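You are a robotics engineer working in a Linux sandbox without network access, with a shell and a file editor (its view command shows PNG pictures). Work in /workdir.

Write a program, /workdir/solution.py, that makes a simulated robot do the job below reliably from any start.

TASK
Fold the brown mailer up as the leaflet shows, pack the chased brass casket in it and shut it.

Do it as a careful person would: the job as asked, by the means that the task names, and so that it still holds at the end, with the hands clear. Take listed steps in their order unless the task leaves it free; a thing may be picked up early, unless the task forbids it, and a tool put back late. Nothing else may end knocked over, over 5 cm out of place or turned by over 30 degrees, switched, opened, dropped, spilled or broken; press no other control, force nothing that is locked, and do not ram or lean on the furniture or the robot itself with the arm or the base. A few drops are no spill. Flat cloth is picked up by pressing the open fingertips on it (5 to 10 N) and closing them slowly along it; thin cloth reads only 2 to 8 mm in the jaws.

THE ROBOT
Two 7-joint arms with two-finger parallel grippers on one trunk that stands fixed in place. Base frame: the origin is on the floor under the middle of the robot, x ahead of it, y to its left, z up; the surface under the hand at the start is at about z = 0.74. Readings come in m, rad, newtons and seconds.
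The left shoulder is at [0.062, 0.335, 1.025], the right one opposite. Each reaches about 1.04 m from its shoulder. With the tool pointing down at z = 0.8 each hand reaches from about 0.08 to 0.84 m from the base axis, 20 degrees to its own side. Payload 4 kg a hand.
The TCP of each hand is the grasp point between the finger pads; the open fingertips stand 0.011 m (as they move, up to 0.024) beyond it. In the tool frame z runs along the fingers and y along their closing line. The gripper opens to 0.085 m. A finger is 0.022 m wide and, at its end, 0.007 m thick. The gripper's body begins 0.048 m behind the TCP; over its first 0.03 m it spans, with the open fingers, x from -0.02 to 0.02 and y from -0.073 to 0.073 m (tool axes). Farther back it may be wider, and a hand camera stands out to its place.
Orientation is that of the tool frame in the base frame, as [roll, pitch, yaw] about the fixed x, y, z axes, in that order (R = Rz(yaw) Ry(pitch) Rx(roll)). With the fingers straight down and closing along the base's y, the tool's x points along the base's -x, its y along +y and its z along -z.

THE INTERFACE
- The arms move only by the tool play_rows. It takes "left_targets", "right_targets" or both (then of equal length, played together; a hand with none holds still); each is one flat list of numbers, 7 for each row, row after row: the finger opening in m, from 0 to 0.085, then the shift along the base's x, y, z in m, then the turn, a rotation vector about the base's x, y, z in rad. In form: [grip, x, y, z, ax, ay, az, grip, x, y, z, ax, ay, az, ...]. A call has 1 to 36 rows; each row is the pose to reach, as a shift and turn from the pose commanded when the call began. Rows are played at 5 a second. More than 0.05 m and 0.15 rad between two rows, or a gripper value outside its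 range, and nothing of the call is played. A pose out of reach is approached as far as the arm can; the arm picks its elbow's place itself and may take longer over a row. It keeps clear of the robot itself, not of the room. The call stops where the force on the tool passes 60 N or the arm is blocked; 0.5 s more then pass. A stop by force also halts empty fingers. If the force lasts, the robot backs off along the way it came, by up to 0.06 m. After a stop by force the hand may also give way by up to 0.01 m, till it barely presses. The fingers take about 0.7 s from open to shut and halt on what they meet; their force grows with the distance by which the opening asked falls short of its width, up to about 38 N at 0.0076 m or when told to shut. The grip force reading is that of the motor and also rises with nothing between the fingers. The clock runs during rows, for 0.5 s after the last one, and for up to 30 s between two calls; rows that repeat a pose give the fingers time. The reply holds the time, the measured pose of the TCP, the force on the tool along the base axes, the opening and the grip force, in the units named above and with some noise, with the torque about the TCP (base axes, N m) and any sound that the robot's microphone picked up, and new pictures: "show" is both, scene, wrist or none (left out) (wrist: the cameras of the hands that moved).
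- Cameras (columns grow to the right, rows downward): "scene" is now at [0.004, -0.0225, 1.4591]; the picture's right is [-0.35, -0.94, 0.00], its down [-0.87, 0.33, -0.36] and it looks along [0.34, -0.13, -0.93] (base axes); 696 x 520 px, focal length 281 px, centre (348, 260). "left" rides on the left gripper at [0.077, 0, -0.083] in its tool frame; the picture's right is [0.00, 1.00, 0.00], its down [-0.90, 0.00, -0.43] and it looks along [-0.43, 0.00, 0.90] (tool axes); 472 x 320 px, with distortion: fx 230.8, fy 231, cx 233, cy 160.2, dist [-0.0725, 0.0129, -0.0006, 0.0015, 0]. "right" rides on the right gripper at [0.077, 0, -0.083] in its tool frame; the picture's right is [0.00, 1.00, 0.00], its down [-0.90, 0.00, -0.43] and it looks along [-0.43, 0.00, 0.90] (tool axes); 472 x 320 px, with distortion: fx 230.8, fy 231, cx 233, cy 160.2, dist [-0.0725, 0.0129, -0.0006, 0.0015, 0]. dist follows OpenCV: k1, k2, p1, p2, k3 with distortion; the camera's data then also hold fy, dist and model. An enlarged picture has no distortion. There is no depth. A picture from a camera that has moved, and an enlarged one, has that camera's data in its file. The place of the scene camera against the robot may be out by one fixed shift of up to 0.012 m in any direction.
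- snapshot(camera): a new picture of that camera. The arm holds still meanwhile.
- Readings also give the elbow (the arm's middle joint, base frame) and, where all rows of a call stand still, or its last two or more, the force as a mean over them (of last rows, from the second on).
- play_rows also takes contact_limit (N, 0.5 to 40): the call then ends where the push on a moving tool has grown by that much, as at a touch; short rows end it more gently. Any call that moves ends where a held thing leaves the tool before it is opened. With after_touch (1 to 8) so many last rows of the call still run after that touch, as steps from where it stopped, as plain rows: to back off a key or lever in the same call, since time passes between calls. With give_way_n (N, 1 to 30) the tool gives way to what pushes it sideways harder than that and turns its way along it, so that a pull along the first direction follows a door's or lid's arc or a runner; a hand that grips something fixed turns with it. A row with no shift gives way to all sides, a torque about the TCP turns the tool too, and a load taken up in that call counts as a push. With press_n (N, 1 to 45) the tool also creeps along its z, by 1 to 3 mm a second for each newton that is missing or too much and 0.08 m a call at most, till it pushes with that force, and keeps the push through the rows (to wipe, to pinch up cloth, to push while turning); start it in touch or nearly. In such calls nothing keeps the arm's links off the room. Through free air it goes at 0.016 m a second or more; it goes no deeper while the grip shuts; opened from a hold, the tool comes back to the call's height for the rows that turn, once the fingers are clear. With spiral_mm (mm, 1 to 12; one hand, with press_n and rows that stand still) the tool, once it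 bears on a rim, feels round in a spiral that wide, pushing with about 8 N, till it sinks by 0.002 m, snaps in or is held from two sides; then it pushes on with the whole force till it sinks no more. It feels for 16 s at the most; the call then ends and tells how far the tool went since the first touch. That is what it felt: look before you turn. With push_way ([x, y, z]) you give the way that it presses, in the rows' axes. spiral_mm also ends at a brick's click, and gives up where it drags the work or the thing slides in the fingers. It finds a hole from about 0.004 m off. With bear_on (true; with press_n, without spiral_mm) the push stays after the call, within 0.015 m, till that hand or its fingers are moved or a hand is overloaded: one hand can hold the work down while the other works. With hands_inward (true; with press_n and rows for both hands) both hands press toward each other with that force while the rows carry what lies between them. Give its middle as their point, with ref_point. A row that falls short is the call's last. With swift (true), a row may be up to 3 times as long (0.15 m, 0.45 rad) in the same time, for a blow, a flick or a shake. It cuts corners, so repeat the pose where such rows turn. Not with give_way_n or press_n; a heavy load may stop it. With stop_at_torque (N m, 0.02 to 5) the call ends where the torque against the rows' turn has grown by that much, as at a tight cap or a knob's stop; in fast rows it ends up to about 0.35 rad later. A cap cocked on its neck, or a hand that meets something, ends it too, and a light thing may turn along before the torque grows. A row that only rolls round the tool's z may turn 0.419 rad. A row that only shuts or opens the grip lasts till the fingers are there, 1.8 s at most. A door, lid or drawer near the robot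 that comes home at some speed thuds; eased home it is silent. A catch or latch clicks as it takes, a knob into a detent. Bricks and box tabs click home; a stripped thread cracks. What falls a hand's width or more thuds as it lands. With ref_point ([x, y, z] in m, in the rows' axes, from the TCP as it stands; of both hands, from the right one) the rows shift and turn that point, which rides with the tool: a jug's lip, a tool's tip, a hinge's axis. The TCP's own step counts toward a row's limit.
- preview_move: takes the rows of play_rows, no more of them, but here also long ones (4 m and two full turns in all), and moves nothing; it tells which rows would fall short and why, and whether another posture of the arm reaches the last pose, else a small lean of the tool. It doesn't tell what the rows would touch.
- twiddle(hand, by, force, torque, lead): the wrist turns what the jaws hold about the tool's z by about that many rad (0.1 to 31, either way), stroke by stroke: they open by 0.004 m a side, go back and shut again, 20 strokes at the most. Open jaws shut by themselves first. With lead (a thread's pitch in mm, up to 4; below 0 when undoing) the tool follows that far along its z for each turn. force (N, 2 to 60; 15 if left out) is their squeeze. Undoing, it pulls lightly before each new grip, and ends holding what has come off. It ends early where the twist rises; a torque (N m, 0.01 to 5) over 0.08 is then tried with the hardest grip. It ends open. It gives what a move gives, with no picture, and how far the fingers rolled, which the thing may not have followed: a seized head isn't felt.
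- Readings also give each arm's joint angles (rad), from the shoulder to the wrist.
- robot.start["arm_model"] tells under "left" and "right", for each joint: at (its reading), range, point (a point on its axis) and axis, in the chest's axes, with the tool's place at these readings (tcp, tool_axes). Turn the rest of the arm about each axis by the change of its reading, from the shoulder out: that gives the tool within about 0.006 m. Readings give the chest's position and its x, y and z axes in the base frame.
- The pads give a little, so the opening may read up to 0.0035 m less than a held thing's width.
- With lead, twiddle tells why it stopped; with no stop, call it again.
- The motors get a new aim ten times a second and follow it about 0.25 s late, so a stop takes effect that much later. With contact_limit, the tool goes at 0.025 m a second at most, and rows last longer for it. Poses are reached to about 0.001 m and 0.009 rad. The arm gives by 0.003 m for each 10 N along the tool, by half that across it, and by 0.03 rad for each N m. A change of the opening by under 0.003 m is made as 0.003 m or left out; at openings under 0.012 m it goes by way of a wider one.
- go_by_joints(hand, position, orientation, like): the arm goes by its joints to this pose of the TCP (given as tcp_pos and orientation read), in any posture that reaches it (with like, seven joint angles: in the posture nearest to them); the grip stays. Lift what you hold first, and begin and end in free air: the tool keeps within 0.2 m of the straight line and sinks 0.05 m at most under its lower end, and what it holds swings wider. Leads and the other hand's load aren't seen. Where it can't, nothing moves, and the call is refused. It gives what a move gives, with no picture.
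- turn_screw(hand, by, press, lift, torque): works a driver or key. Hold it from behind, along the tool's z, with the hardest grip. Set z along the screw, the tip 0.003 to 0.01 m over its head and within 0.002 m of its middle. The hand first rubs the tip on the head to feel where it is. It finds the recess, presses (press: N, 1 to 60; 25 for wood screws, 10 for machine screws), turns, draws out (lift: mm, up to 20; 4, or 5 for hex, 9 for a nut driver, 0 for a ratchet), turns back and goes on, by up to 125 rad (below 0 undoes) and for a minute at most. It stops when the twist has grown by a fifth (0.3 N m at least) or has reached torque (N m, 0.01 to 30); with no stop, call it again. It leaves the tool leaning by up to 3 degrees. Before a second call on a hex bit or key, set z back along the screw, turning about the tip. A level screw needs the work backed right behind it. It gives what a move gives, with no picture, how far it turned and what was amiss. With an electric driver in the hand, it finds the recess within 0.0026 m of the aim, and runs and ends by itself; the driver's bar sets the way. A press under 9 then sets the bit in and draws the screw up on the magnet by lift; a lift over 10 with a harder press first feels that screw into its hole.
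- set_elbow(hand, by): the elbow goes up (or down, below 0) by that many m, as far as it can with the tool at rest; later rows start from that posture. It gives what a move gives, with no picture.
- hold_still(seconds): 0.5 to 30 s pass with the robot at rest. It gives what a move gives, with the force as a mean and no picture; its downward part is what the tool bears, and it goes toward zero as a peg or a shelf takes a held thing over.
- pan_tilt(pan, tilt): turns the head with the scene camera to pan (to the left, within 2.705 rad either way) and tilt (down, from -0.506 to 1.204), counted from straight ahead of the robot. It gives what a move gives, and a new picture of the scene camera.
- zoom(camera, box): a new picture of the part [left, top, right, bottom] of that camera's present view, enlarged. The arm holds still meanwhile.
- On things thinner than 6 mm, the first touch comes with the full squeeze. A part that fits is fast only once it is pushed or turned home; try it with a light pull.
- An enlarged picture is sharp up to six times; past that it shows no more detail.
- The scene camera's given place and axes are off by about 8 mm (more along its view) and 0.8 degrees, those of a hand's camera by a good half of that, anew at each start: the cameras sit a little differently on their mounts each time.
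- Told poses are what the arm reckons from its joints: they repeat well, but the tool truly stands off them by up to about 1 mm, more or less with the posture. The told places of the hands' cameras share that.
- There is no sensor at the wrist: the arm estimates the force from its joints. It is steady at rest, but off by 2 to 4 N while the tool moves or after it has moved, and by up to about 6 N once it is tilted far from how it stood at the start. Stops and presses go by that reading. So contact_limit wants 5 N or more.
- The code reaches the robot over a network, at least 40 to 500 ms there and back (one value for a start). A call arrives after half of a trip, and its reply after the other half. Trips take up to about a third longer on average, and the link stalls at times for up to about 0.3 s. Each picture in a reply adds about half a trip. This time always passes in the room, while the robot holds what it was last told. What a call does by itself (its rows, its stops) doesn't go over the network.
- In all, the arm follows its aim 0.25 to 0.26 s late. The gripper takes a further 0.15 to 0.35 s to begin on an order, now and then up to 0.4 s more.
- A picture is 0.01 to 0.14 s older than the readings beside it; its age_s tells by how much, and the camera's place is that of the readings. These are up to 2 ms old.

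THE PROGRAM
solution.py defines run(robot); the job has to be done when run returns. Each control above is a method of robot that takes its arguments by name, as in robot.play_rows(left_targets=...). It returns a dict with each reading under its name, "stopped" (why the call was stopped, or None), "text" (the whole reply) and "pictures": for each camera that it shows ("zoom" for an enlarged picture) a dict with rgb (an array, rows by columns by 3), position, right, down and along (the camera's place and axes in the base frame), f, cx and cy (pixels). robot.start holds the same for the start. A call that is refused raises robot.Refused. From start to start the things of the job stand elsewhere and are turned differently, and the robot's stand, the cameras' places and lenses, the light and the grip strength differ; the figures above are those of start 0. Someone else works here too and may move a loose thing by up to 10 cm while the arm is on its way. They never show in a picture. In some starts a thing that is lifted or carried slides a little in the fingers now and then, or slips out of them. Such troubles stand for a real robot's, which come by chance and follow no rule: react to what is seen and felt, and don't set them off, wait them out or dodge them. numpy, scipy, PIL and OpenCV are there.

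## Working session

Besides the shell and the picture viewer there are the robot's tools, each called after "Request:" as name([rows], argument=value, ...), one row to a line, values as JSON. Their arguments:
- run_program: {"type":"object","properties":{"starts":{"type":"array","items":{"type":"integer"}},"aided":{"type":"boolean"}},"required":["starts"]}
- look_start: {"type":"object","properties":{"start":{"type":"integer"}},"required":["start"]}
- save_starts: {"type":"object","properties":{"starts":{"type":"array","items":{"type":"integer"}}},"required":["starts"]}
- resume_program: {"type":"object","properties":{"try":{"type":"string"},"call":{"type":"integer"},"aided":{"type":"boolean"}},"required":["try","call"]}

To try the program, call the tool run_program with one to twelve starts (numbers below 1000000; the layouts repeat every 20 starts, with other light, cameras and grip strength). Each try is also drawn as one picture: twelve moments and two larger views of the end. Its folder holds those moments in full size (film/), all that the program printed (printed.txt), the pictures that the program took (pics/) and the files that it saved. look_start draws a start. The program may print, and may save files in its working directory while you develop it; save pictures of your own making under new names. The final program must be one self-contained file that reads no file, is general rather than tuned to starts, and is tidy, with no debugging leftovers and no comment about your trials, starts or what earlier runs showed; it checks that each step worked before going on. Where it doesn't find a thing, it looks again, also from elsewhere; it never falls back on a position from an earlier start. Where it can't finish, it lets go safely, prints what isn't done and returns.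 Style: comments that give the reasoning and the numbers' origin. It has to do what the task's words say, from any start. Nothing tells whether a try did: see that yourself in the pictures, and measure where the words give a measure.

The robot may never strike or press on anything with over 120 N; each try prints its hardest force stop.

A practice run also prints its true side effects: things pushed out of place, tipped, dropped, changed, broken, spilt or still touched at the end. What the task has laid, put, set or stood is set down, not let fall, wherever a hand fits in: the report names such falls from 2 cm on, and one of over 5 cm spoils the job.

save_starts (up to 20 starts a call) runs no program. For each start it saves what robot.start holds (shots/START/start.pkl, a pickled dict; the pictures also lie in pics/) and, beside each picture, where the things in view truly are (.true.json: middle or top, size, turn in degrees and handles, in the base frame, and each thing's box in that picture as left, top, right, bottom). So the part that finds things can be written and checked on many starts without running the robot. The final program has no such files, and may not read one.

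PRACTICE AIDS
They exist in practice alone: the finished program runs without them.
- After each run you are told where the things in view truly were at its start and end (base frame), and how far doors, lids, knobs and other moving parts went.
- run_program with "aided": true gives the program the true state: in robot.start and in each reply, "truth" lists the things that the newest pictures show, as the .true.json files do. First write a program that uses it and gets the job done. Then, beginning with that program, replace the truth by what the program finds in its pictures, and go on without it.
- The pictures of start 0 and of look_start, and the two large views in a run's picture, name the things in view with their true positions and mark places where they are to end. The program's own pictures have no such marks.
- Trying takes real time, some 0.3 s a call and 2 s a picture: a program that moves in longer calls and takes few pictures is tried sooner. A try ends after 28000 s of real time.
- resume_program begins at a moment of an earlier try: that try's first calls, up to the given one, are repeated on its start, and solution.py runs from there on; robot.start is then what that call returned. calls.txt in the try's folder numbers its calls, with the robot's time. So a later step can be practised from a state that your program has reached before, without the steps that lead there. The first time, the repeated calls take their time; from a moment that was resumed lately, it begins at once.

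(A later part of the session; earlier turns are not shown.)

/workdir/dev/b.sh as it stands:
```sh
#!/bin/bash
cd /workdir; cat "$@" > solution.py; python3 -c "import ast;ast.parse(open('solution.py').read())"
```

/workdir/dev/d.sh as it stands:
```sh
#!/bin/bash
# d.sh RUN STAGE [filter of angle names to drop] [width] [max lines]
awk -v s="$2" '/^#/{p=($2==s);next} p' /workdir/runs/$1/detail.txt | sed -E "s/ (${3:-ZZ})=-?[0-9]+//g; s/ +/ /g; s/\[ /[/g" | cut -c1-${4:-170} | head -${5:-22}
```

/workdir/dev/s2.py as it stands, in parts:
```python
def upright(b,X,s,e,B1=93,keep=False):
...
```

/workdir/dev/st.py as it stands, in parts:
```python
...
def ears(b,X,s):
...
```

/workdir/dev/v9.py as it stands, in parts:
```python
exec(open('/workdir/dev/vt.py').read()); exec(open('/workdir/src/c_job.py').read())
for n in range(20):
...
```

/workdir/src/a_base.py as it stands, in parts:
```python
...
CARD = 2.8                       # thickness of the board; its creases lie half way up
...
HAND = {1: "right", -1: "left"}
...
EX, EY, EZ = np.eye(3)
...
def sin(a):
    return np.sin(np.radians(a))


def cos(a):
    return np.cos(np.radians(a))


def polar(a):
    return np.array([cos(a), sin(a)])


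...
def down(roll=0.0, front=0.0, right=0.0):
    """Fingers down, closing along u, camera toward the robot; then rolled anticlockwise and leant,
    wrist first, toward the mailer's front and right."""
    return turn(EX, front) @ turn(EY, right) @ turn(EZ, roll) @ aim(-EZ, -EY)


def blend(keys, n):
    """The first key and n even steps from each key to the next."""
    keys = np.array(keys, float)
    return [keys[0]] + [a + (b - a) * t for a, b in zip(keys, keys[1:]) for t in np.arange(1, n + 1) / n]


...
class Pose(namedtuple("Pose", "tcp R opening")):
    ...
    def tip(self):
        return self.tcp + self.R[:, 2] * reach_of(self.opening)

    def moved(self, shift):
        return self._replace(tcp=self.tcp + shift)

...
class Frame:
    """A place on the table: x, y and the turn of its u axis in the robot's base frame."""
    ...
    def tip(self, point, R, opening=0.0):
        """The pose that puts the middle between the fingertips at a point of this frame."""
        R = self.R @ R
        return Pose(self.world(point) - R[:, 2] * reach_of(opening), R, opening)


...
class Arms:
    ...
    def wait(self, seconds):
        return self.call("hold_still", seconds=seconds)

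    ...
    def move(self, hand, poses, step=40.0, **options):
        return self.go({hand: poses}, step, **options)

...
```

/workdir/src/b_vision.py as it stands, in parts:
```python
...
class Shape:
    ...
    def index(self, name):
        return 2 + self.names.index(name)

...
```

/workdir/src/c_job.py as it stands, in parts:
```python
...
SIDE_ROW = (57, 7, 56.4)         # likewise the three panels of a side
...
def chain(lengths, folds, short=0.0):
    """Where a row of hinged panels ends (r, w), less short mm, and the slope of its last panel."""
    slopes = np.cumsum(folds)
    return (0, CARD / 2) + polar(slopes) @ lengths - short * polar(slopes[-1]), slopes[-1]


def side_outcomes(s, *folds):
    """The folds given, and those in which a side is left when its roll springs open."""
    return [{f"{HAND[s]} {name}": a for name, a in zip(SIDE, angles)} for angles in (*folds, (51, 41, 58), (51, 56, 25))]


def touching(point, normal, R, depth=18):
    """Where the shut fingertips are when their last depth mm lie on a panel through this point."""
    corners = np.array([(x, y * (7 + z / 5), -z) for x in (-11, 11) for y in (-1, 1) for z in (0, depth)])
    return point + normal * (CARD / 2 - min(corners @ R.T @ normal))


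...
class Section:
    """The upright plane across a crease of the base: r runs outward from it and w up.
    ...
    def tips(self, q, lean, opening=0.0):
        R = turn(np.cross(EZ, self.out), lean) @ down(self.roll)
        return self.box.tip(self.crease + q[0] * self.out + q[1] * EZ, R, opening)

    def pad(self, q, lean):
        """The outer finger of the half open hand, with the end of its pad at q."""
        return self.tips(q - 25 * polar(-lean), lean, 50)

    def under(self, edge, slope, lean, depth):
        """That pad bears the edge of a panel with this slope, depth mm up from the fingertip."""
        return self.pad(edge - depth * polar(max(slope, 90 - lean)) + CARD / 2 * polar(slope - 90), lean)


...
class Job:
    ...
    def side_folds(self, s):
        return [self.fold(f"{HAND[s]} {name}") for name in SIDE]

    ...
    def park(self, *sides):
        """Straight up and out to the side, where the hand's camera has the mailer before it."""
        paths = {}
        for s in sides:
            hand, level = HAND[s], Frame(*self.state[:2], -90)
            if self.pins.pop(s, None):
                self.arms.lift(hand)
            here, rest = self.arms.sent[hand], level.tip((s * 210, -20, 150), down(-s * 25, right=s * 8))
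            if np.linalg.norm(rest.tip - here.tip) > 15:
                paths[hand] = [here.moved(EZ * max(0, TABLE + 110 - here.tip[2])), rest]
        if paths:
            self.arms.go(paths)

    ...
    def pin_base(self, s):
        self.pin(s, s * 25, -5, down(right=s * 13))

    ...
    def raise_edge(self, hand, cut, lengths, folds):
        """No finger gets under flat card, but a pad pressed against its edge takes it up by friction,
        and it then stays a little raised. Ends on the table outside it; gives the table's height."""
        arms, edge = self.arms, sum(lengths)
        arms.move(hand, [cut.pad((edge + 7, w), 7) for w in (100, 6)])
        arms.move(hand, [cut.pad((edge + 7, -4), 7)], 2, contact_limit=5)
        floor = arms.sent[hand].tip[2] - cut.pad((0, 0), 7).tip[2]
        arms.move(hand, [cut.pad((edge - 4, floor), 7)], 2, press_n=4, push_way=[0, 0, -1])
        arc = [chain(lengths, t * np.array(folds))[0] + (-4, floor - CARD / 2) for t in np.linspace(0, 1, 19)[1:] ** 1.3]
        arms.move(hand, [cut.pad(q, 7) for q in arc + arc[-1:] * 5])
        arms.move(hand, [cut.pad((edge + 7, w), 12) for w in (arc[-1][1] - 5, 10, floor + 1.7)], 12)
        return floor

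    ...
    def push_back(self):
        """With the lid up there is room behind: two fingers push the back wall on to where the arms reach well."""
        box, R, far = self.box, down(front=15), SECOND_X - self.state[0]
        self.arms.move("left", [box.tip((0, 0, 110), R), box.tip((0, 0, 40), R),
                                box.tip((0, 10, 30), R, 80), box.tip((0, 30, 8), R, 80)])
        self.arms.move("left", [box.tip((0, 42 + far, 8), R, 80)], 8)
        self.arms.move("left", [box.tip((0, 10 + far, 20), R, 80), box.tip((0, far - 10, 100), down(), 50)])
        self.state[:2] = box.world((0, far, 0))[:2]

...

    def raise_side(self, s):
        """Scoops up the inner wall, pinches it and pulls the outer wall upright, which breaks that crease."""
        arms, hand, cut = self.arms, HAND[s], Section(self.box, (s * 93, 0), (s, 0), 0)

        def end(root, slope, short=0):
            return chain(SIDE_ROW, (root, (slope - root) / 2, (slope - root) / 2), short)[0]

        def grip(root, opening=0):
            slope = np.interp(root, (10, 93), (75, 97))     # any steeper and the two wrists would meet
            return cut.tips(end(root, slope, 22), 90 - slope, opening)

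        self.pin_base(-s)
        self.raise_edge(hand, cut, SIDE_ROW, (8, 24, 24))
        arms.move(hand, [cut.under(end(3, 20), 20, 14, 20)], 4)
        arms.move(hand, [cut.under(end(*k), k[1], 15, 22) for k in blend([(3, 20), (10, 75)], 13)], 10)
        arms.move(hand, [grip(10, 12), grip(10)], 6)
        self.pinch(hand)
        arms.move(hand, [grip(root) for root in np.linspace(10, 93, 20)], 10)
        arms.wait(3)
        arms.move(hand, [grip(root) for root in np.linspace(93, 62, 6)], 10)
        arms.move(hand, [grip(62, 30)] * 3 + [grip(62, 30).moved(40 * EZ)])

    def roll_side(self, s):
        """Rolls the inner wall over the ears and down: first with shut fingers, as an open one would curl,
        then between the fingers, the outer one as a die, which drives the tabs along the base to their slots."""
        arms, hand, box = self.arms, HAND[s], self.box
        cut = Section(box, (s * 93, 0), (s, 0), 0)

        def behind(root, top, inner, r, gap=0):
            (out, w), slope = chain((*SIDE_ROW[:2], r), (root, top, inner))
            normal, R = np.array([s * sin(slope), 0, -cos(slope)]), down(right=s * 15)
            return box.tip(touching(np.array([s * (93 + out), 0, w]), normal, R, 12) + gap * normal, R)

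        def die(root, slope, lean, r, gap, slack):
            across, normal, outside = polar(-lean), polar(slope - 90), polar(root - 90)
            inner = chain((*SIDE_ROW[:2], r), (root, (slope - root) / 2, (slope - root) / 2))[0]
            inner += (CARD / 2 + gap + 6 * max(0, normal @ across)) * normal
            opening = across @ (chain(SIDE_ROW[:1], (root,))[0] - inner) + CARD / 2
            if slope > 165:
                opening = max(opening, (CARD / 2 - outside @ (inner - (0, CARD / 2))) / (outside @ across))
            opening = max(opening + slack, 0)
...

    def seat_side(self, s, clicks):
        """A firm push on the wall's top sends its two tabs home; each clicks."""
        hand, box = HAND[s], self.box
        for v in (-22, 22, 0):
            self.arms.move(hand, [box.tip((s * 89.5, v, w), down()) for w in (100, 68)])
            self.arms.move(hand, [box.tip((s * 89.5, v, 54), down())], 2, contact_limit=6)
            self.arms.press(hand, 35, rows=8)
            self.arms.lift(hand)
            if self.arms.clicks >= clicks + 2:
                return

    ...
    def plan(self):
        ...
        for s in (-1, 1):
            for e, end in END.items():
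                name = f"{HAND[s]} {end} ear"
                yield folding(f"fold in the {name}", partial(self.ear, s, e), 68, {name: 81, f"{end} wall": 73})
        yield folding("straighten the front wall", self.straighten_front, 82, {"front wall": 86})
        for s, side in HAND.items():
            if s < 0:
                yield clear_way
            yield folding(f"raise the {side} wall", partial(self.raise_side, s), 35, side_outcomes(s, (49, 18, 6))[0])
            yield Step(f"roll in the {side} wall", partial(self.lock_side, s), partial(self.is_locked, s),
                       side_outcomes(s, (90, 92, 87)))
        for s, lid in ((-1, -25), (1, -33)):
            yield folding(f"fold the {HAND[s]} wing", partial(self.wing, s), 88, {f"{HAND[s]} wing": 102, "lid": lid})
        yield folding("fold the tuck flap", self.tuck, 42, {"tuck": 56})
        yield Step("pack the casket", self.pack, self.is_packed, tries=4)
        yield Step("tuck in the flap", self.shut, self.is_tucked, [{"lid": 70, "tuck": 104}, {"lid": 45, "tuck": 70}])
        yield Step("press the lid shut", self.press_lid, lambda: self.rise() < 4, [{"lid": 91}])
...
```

```bash
cd /workdir; cat > dev/q1.py <<'E'
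import re,sys,glob
for r in sys.argv[1:]:
    L=open(r+'/detail.txt').read().split('\n'); st=''
    for i,l in enumerate(L):
        if l.startswith('#'): st=l.split()[1]
        if 'stopped in row' in l and re.search(r' o(49|50)\.',l) and re.match(r'raise_side|side|break_front|back_wall',st):
            a=L[i+1].split('|'); c=L[i+3].split('|')[1].split()
            print(r[5:],st,re.sub(' +',' ',l.split('|')[0][8:]),'>',re.sub(' +',' ',a[0][8:]),re.sub(' +',' ',a[2]),[x for x in c if re.match(r'(RWT|RIW|LWT|LIW|L|TF|BW)=',x)][:4])
E
python3 dev/q1.py runs/049_start{1,2,3,14,12,19} runs/051_start{1,3} | sed 's/play//g' | cut -c1-200
```

```text
049_start1 break_front ay r [ -1. 249.2 3.3] o49.9 F[ 1.5 -0.2 2. ]  > ay r [ -0.4 240.3 3. ] o51.9 F[-1.7 9.3 0.8]   [0.3 1. 0.2] 0  ['L=4']
049_start1 back_wall ay r [ 1.3 233. 12.8] o50.5 F[-0.1 1.4 -0.4]  > lay r [ -1.6 -2.2 174. ] o50.5 F[1.6 2. 2.6]   [-0.6 0.6 0. ] 0  ['BW=41', 'L=9']
049_start1 raise_side+1  r [194.8 -0. 3.2] o49.9 F[ 0.7 -0.1 2.4]  >  r [186.2 -0.1 3.4] o50.8 F[3.7 0.2 4.1]   [-0.7 0.9 0.1] 0  ['BW=71', 'L=-16', 'RWT=4']
049_start2 break_front ay r [ -1. 248.5 3.2] o49.5 F[-0.5 0.6 2.4]  > ay r [ -0.1 240.7 3.1] o50.8 F[-4.5 10.4 1.6]   [0.2 0. 0.6] 0  ['L=4']
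049_start2 back_wall lay r [ 0.4 233.6 13.2] o49.9 F[-0.1 1.6 1.4]  > lay r [ 0.2 -2.5 174.7] o50.4 F[-0.7 2.1 3.5]   [ 0. -0.4 0.6] 0  ['BW=36', 'L=14']
049_start2 raise_side+1  r [194.6 -0.4 3.1] o50.4 F[-0.3 -0.6 4.1]  >  r [185.3 -0. 3.2] o50.4 F[1.8 0.1 3.4]   [-0.7 1.6 0.7] 0  ['BW=72', 'L=-16', 'RWT=6']
049_start2 raise_side-1  l [-194.1 0.6 2.9] o49.9 F[ 0.8 -0.6 0.1]  >  l [-188.3 0.5 3. ] o50.8 F[-4.4 0.3 5.3]   [0.5 1.8 0.8] 0  ['BW=91', 'LWT=13', 'L=-16', 'RIW=87']
049_start3 break_front ay r [ -0.6 249.7 3.5] o50.3 F[1.6 1.1 3. ]  > ay r [ -0.2 240.7 3.7] o52.9 F[-2.5 9.9 0.5]   [ 0.8 -1.6 -0.2] 0  ['L=4']
049_start3 back_wall lay r [ 0.8 232.5 14.1] o50.8 F[2.3 1.7 0. ]  > lay r [ -0.8 -2.8 174.4] o50.8 F[ 1. -0.3 0.7]   [ 0.1 -1.6 -0.2] 0  ['BW=40', 'L=11']
049_start3 raise_side+1  r [195.8 -0.4 3.5] o50.3 F[0.7 2. 1.4]  >  r [188.3 -0. 3.4] o52.0 F[ 7.5 -0. 3.5]   [ 0.3 -2. -0.2] 0  ['BW=71', 'L=-17', 'RWT=9']
049_start3 raise_side-1  l [-194.6 -0.2 3. ] o50.3 F[ 1.1 -0.4 1.4]  >  l [-186.4 -0.1 2.9] o51.2 F[-2.1 -0. 4.3]   [-0.5 -1.7 -0.3] 0  ['BW=91', 'L=-17', 'RIW=86', 'RWT=93']
049_start3 raise_side-1  l [-194.8 -0.2 2.8] o50.3 F[ 1.6 -0.4 2.3]  >  l [-185.3 0.9 3. ] o51.2 F[-2.6 0.1 4.1]   [-0.5 -1.4 -0.3] 0  ['BW=91', 'LWT=10', 'L=-17', 'RIW=86']
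049_start14 break_front ay r [ -1.2 247.1 3.8] o50.0 F[-0.1 -0.2 0.3]  > ay r [ 0.1 240.2 3.1] o51.1 F[0.6 4.4 2.5]   [-0.6 1.2 -0.1] 0  []
049_start14 back_wall lay r [ 1.3 236.9 12.4] o50.3 F[ 0.8 -0. 1.7]  > lay r [ -0.6 -1.9 173.7] o50.7 F[-0.5 1.9 0.3]   [-0.7 1. -0.1] 0  ['BW=43', 'L=7']
049_start14 raise_side+1  r [195.6 -0.9 3.9] o50.3 F[1.3 0.3 0.7]  >  r [185.7 1.1 3.2] o51.1 F[ 4.6 -1.2 4.4]   [-0.6 0.8 0. ] 0  ['BW=70', 'L=-16', 'RWT=4']
049_start12 break_front ay r [ -0.8 246.3 2.7] o50.4 F[1.8 0.5 2.7]  > ay r [ -0.1 238.3 2.8] o51.2 F[1.3 4.4 2. ]   [-1.2 -0.1 0.4] 7  ['BW=-7', 'L=-4']
049_start12 break_front lay r [ -0.5 247.7 2.7] o49.6 F[0.6 1.4 1.2]  > lay r [ -0.2 238.8 2. ] o50.1 F[-0.5 3.5 3.8]   [-1.4 -0. 0.4] 7  ['BW=-7', 'L=-5']
049_start12 break_front lay r [ -0.4 247. 3.1] o49.6 F[ 0. -0.6 2.9]  > lay r [ 0.1 238.1 2.3] o50.4 F[-0.8 2.2 1.9]   [-1.5 -0.1 0.5] 8  ['BW=-8', 'L=-9']
049_start12 break_front lay r [ 0.6 74.6 247. ] o49.6 F[-0.6 0.7 -0.1]  > lay r [ -0.2 83.5 280.3] o49.6 F[ 0.6 -0.4 -1. ]   [-10.8 -0.3 2.4] 17  ['L=-13']
049_start19 break_front ay r [ -0.8 247.5 3.7] o50.4 F[-0.1 -2. 1. ]  > ay r [ -0. 237.7 3.3] o50.4 F[0.3 0.5 3. ]   [-3. 0.6 -0.1] 7  ['BW=-7', 'L=-5']
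049_start19 break_front lay r [ 0.3 247.6 4.1] o50.1 F[-0.8 -0.8 0.6]  > lay r [ -0.3 239.1 3.2] o50.7 F[-0.5 1.5 4.1]   [-3.2 0.8 -0.1] 7  ['BW=-7', 'L=-5']
049_start19 break_front lay r [ -1.1 247.8 3.2] o50.1 F[ 0.3 -1.4 0. ]  > lay r [ 0.3 239.7 3.2] o50.7 F[-2.1 3. 3.1]   [-3.2 1. -0.1] 7  ['BW=-7', 'L=-4']
051_start1 side+1 ay r [195.2 0.1 3.2] o49.6 F[ 0.5 -1.3 2.5]  > ay r [186.3 -0.4 3. ] o50.8 F[ 5.9 -0.7 5. ]   [ 0. -0. -0.] 0  ['RWT=9']
051_start1 side-1 ay l [-195.5 -1.1 3.3] o50.5 F[ 0.8 0.8 -0.2]  > ay l [-186.6 0.2 3.3] o51.3 F[-2.5 -0.1 4.7]   [-0. -0. -0.] 0  ['LWT=10', 'RWT=12']
051_start3 side+1 y r [195.1 0.3 3.7] o49.6 F[3.7 2.1 1.7]  > y r [187.3 -0. 3.2] o50.8 F[ 5.5 -0.7 4.1]   [ 0.1 -0.3 0.1] 0  ['RWT=12']
051_start3 side-1 ay l [-196.4 -0.5 3.2] o49.6 F[1.3 0.2 0.2]  > ay l [-186.7 0.4 3. ] o51.2 F[-6.8 0.3 5.8]   [0. 0.1 0. ] 0  ['LWT=12', 'RWT=14']
```

```bash
cd /workdir; dev/d.sh 049_start14 lock_side+1 'L|TF|RFE|LFE|RLW|LLW|FW' 230 60 | tail -n +22 | head -18
```

```text
205 418 play r [122.1 1. 111.8] o67.3 F[0.9 -1. -1.4] | BW=90 LBE=89 RBE=86 RIW=58 ROW=49 RWT=45 | [-0.7 1.5 0.5] 0 
206 420 play r [122.4 0.8 66.7] o67.3 F[1.2 -1.1 -0.2] | BW=90 LBE=89 RBE=86 RIW=58 ROW=49 RWT=45 | [-0.6 1.4 0.4] 0 
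207 426 play r [75.2 2.8 19.4] o50.3 F[-7.2 -0.5 10.5] | BW=90 LBE=88 RBE=89 RIW=115 ROW=82 RWT=6 | [-1. -1.1 0.6] 0 
208 428 play r [81.5 3.1 16.8] o50.7 F[-8.2 0.1 6.7] | BW=90 LBE=87 RBE=89 RIW=117 ROW=81 RWT=8 | [-0.7 -4.1 1.1] 0 
209 431 play r [72.9 3.2 12.8] o50.3 F[7.3 -1.6 16.5] | BW=90 LBE=89 RBE=89 RIW=104 ROW=84 RWT=25 | [-0.6 2.4 0.4] 0 
210 433 play r [65. 1.4 9.5] o59.3 F[1.2 -0.1 0.6] | BW=90 LBE=89 RBE=90 RIW=74 ROW=90 RWT=28 | [-1.7 1.7 -0.1] 0 
211 435 play r [88.5 0.8 14.4] o59.3 F[-0.1 -0.4 -1.4] | BW=90 LBE=89 RBE=88 RIW=79 ROW=66 RWT=39 | [-1.7 0. -0.1] 2 
212 438 play r [66.3 1.3 12.7] o58.3 F[5.3 -4.8 13.7] | BW=90 LBE=90 RBE=90 RIW=73 ROW=90 RWT=23 | [-1.7 2.4 -0.2] 0 
213 439 play r [59.9 1.4 9.9] o68.0 F[1.2 0.2 1.6] | BW=90 LBE=90 RBE=90 RIW=68 ROW=90 RWT=30 | [-1.9 2.2 -0.3] 0 
214 441 play r [89.8 1.1 15.9] o60.4 F[2. -1.4 3.2] | BW=90 LBE=90 RBE=88 RIW=85 ROW=64 RWT=12 | [-1.8 3.2 -0.5] 0 
215 444 play r [69.3 1.7 18.5] o61.6 F[8.8 -9.3 24. ] | BW=90 LBE=90 RBE=89 RIW=83 ROW=84 | [-1.5 4. -0.8] 0 
216 446 play r [60.1 1.7 9.6] o68.8 F[1.1 -0.8 2.2] | BW=90 LBE=90 RBE=90 RIW=68 ROW=90 RWT=26 | [-2.3 2.2 -0.4] 0 
217 448 play r [88. 1.3 104.1] o60.4 F[-2.4 0.5 -3.8] | BW=90 LBE=84 LOW=18 LWT=3 RBE=87 RIW=71 ROW=51 RWT=6 | [0.3 -13.5 -0.2] 24 
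218 450 play l [-92.8 15.2 81.7] o21.7 F[2.7 0.7 -1.4] | BW=81 LBE=81 LOW=6 RBE=81 RIW=71 ROW=51 RWT=11 | [-0.4 -5.7 -0.4] 19 
219 452 play l [-210.7 9.2 150.4] o0.0 F[4.4 -0.4 -1.3] r [205.1 -47.4 154.3] o60.0 F[0.8 -0.6 -0.8] | BW=80 LBE=81 LOW=6 RBE=75 RIW=70 ROW=40 RWT=7 | [6.6 -138.7 -31.6] 28 
224 458 play l [-208.2 -34.1 150.1] o0.0 F[3.7 2.1 0.2] r [210.9 -6.2 153.9] o59.3 F[0.4 -1.4 -0.6] | BW=78 LBE=81 LOW=6 RBE=71 RIW=71 ROW=40 RWT=5 | [-4.9 -132.1 -14.9] 28 
228 464 go_b r [125.8 -105.1 226.7] o59.3 F[0.1 -0.3 0.2] | BW=77 LBE=81 RBE=68 RIW=71 ROW=34 | [-96.4 -56.6 -21.3] 44 
229 466 go_b l [-473.7 -144.4 222.3] o0.0 F[1.5 0.2 0.3] | BW=77 LBE=81 LOW=6 RBE=68 RIW=71 ROW=34 | [-99.7 -62.1 -20.3] 44 
```

```bash
cd /workdir; python3 - <<'E'
p='src/c_job.py'; s=open(p).read()
def rep(a,b,n=1):
    global s
    assert s.count(a)==n,(a,s.count(a)); s=s.replace(a,b)
rep('''        arms.move(hand, [cut.pad((edge - 4, floor), 7)], 2, press_n=4, push_way=[0, 0, -1])
        arc = [chain(lengths, t * np.array(folds))[0] + (-4, floor - CARD / 2) for t in np.linspace(0, 1, 19)[1:] ** 1.3]
''','''        arms.move(hand, [cut.pad((edge - 5.5, floor), 7)], 2, press_n=4, push_way=[0, 0, -1])
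        arc = [chain(lengths, t * np.array(folds))[0] + (-6, floor - CARD / 2) for t in np.linspace(0, 1, 19)[1:] ** 1.3]
''')
a=s.index("    def raise_side(self, s):"); b=s.index("    def seat_side(self")
s=s[:a]+'''    def raise_side(self, s):
        """A pad goes under the raised edge and pushes the side upright. It rises faster than the edge at first:
        its friction then points the push upward, so the lowest crease breaks and the other two stay stiff."""
        arms, hand, cut = self.arms, HAND[s], Section(self.box, (s * 93, 0), (s, 0), 0)

        def bearing(root, bend, lean, depth):
            return cut.under(*chain(SIDE_ROW, (root, bend, bend)), lean, depth)

        self.pin_base(-s)
        if chain(SIDE_ROW, self.side_folds(s))[0][1] < 15:
            self.raise_edge(hand, cut, SIDE_ROW, (8, 24, 24))
        else:
            arms.move(hand, [cut.pad((sum(SIDE_ROW) + 15, w), 12) for w in (130, 4)])
        keys = [(3, 8.5, 14, 20), (12, 12, 25, 20), (25, 14, 28, 12), (40, 12, 25, 12), (60, 10, 20, 18), (94, 10, 12, 22)]
        arms.move(hand, [bearing(*keys[0])], 4)
        arms.move(hand, [bearing(*k) for k in blend(keys, 6)[1:]], 10)
        arms.wait(3)
        clear = bearing(30, 0, 12, 0)
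        arms.move(hand, [bearing(root, 4, 12, 22) for root in (75, 60, 45)] + [clear, clear.moved(60 * EZ)], 20)

    def crease_top(self, s):
        """Shut fingers, as an open one would curl, fold the inner wall over the ears. They press close to the wall
        top, so that this crease takes the larger set: only then does the card's spring hold the tabs in their slots."""
        arms, hand, box = self.arms, HAND[s], self.box

        def behind(root, top, inner, r, gap=0):
            (out, w), slope = chain((*SIDE_ROW[:2], r), (root, top, inner))
            normal, R = np.array([s * sin(slope), 0, -cos(slope)]), down(right=s * 15)
            return box.tip(touching(np.array([s * (93 + out), 0, w]), normal, R, 12) + gap * normal, R)

        root, top, inner = self.side_folds(s)
        if top + inner < 60:
            keys = [(root, top, inner, 85, 22), (root, top, inner, 24, 12), (root, top, inner, 24, 0), (90, 30, 6, 16, 0), (93, 60, 8, 12, 0)]
        else:       # it has sprung open before, and the wall top itself is all that can push the outer wall up
            keys = [(root, 0, 0, 40, 30), (root, 0, 0, -20, 15), (90, 0, 0, -16, 0), (91, 50, 0, -9, 0), (93, 72, 0, -6, 0)]
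        arms.move(hand, [behind(*k) for k in keys[:2]])
        arms.move(hand, [behind(*k) for k in blend(keys[2:] + [(93, 90, 6, 10, -2)], 7)], 12)
        arms.wait(2)
        arms.move(hand, [behind(*k) for k in blend([(93, 90, 6, 10, -2), (92, 88, 20, 30, 0), (90, 85, 55, 48, 0)], 7)], 12)
        arms.wait(3)
        keys = [(88, 72, 38, 42), (75, 60, 30, 42), (60, 52, 24, 42), (55, 45, 20, 42, 10)]
        arms.move(hand, [behind(*k) for k in keys], 12)
        return 50 + 54 + max(24, top + inner - 48)

    def roll_side(self, s):
        """The inner finger rolls the inner wall down while the outer one backs the outer wall;
        shutting them then drives the tabs along the base to their slots."""
        arms, hand, cut = self.arms, HAND[s], Section(self.box, (s * 93, 0), (s, 0), 0)

        def die(root, slope, lean, r, gap=0, slack=0):
            across, normal, outside = polar(-lean), polar(slope - 90), polar(root - 90)
            inner = chain((*SIDE_ROW[:2], r), (root, (slope - root) / 2, (slope - root) / 2))[0]
            inner += (CARD / 2 + gap + 6 * max(0, normal @ across)) * normal
            opening = across @ (chain(SIDE_ROW[:1], (root,))[0] - inner) + CARD / 2
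            if slope > 165:
                opening = max(opening, (CARD / 2 - outside @ (inner - (0, CARD / 2))) / (outside @ across))
            opening = max(opening + slack, 0)
            return cut.tips(inner + across * opening / 2, lean, opening)

        slope = self.crease_top(s)
        keys = [(50, slope, 25, 45, 10, 15), (65, max(165, slope + 25), 28, 45, 0, 5),
                (80, max(185, slope + 38), 28, 45, 0, 0), (88, max(200, slope + 48), 25, 45, 0, 0),
                (89, 222, 18, 47, 0, 0), (89, 240, 10, 50, 0, 0), (89, 252, 4, 50, 0, 0)]
        arms.move(hand, [die(*keys[0]).moved(12 * EZ)] * 4 + [die(*keys[0])])
        arms.move(hand, [die(*k) for k in blend(keys, 5)[1:]], 10)
        for _ in range(3):
            arms.move(hand, [cut.tips((-7, 10), 0)] * 2 + [cut.tips((-4, 10), 0)] * 4)
            thick = arms.opening(hand)
            # The two walls and the ears read 9 mm. At about 25 the tabs have caught on the base: ease them and go on.
            if not 12 < thick < 35:
                break
            arms.move(hand, [cut.tips((1.4 - thick / 2, 3), 0)], 2)
            arms.move(hand, [cut.tips((-2.6 - thick / 2, 10), 0, thick + 8)] * 3)
        wide = min(thick + 21, 85)
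        arms.move(hand, [cut.tips((1 - thick / 2, 12), 0, wide)] * 4 + [cut.tips((1 - thick / 2, 100), 0, wide)])

'''+s[b:]
rep('''[box.tip((0, 0, 110), R), box.tip((0, 0, 40), R),
                                box.tip((0, 10, 30), R, 80), box.tip((0, 30, 8), R, 80)])''','''[box.tip((0, 0, 110), R, 80)] * 5 + [box.tip(p, R, 80) for p in ((0, 0, 40), (0, 30, 9))])''')
rep("box.tip((0, 42 + far, 8), R, 80)","box.tip((0, 42 + far, 9), R, 80)")
rep("side_outcomes(s, (49, 18, 6))","side_outcomes(s, (48, 14, 3))")
rep("hand, level = HAND[s], Frame(*self.state[:2], -90)","hand, level = HAND[s], Frame(*np.clip(self.state[:2], (315, -220), (500, -60)), -90)")
rep("(*folds, (51, 41, 58), (51, 56, 25))","(*folds, (51, 46, 58), (51, 56, 25), (15, 80, 20))")
open(p,'w').write(s)
E
dev/b.sh src/a_base.py src/b_vision.py src/c_job.py src/z_dev.py
```

```text
(no output)
```

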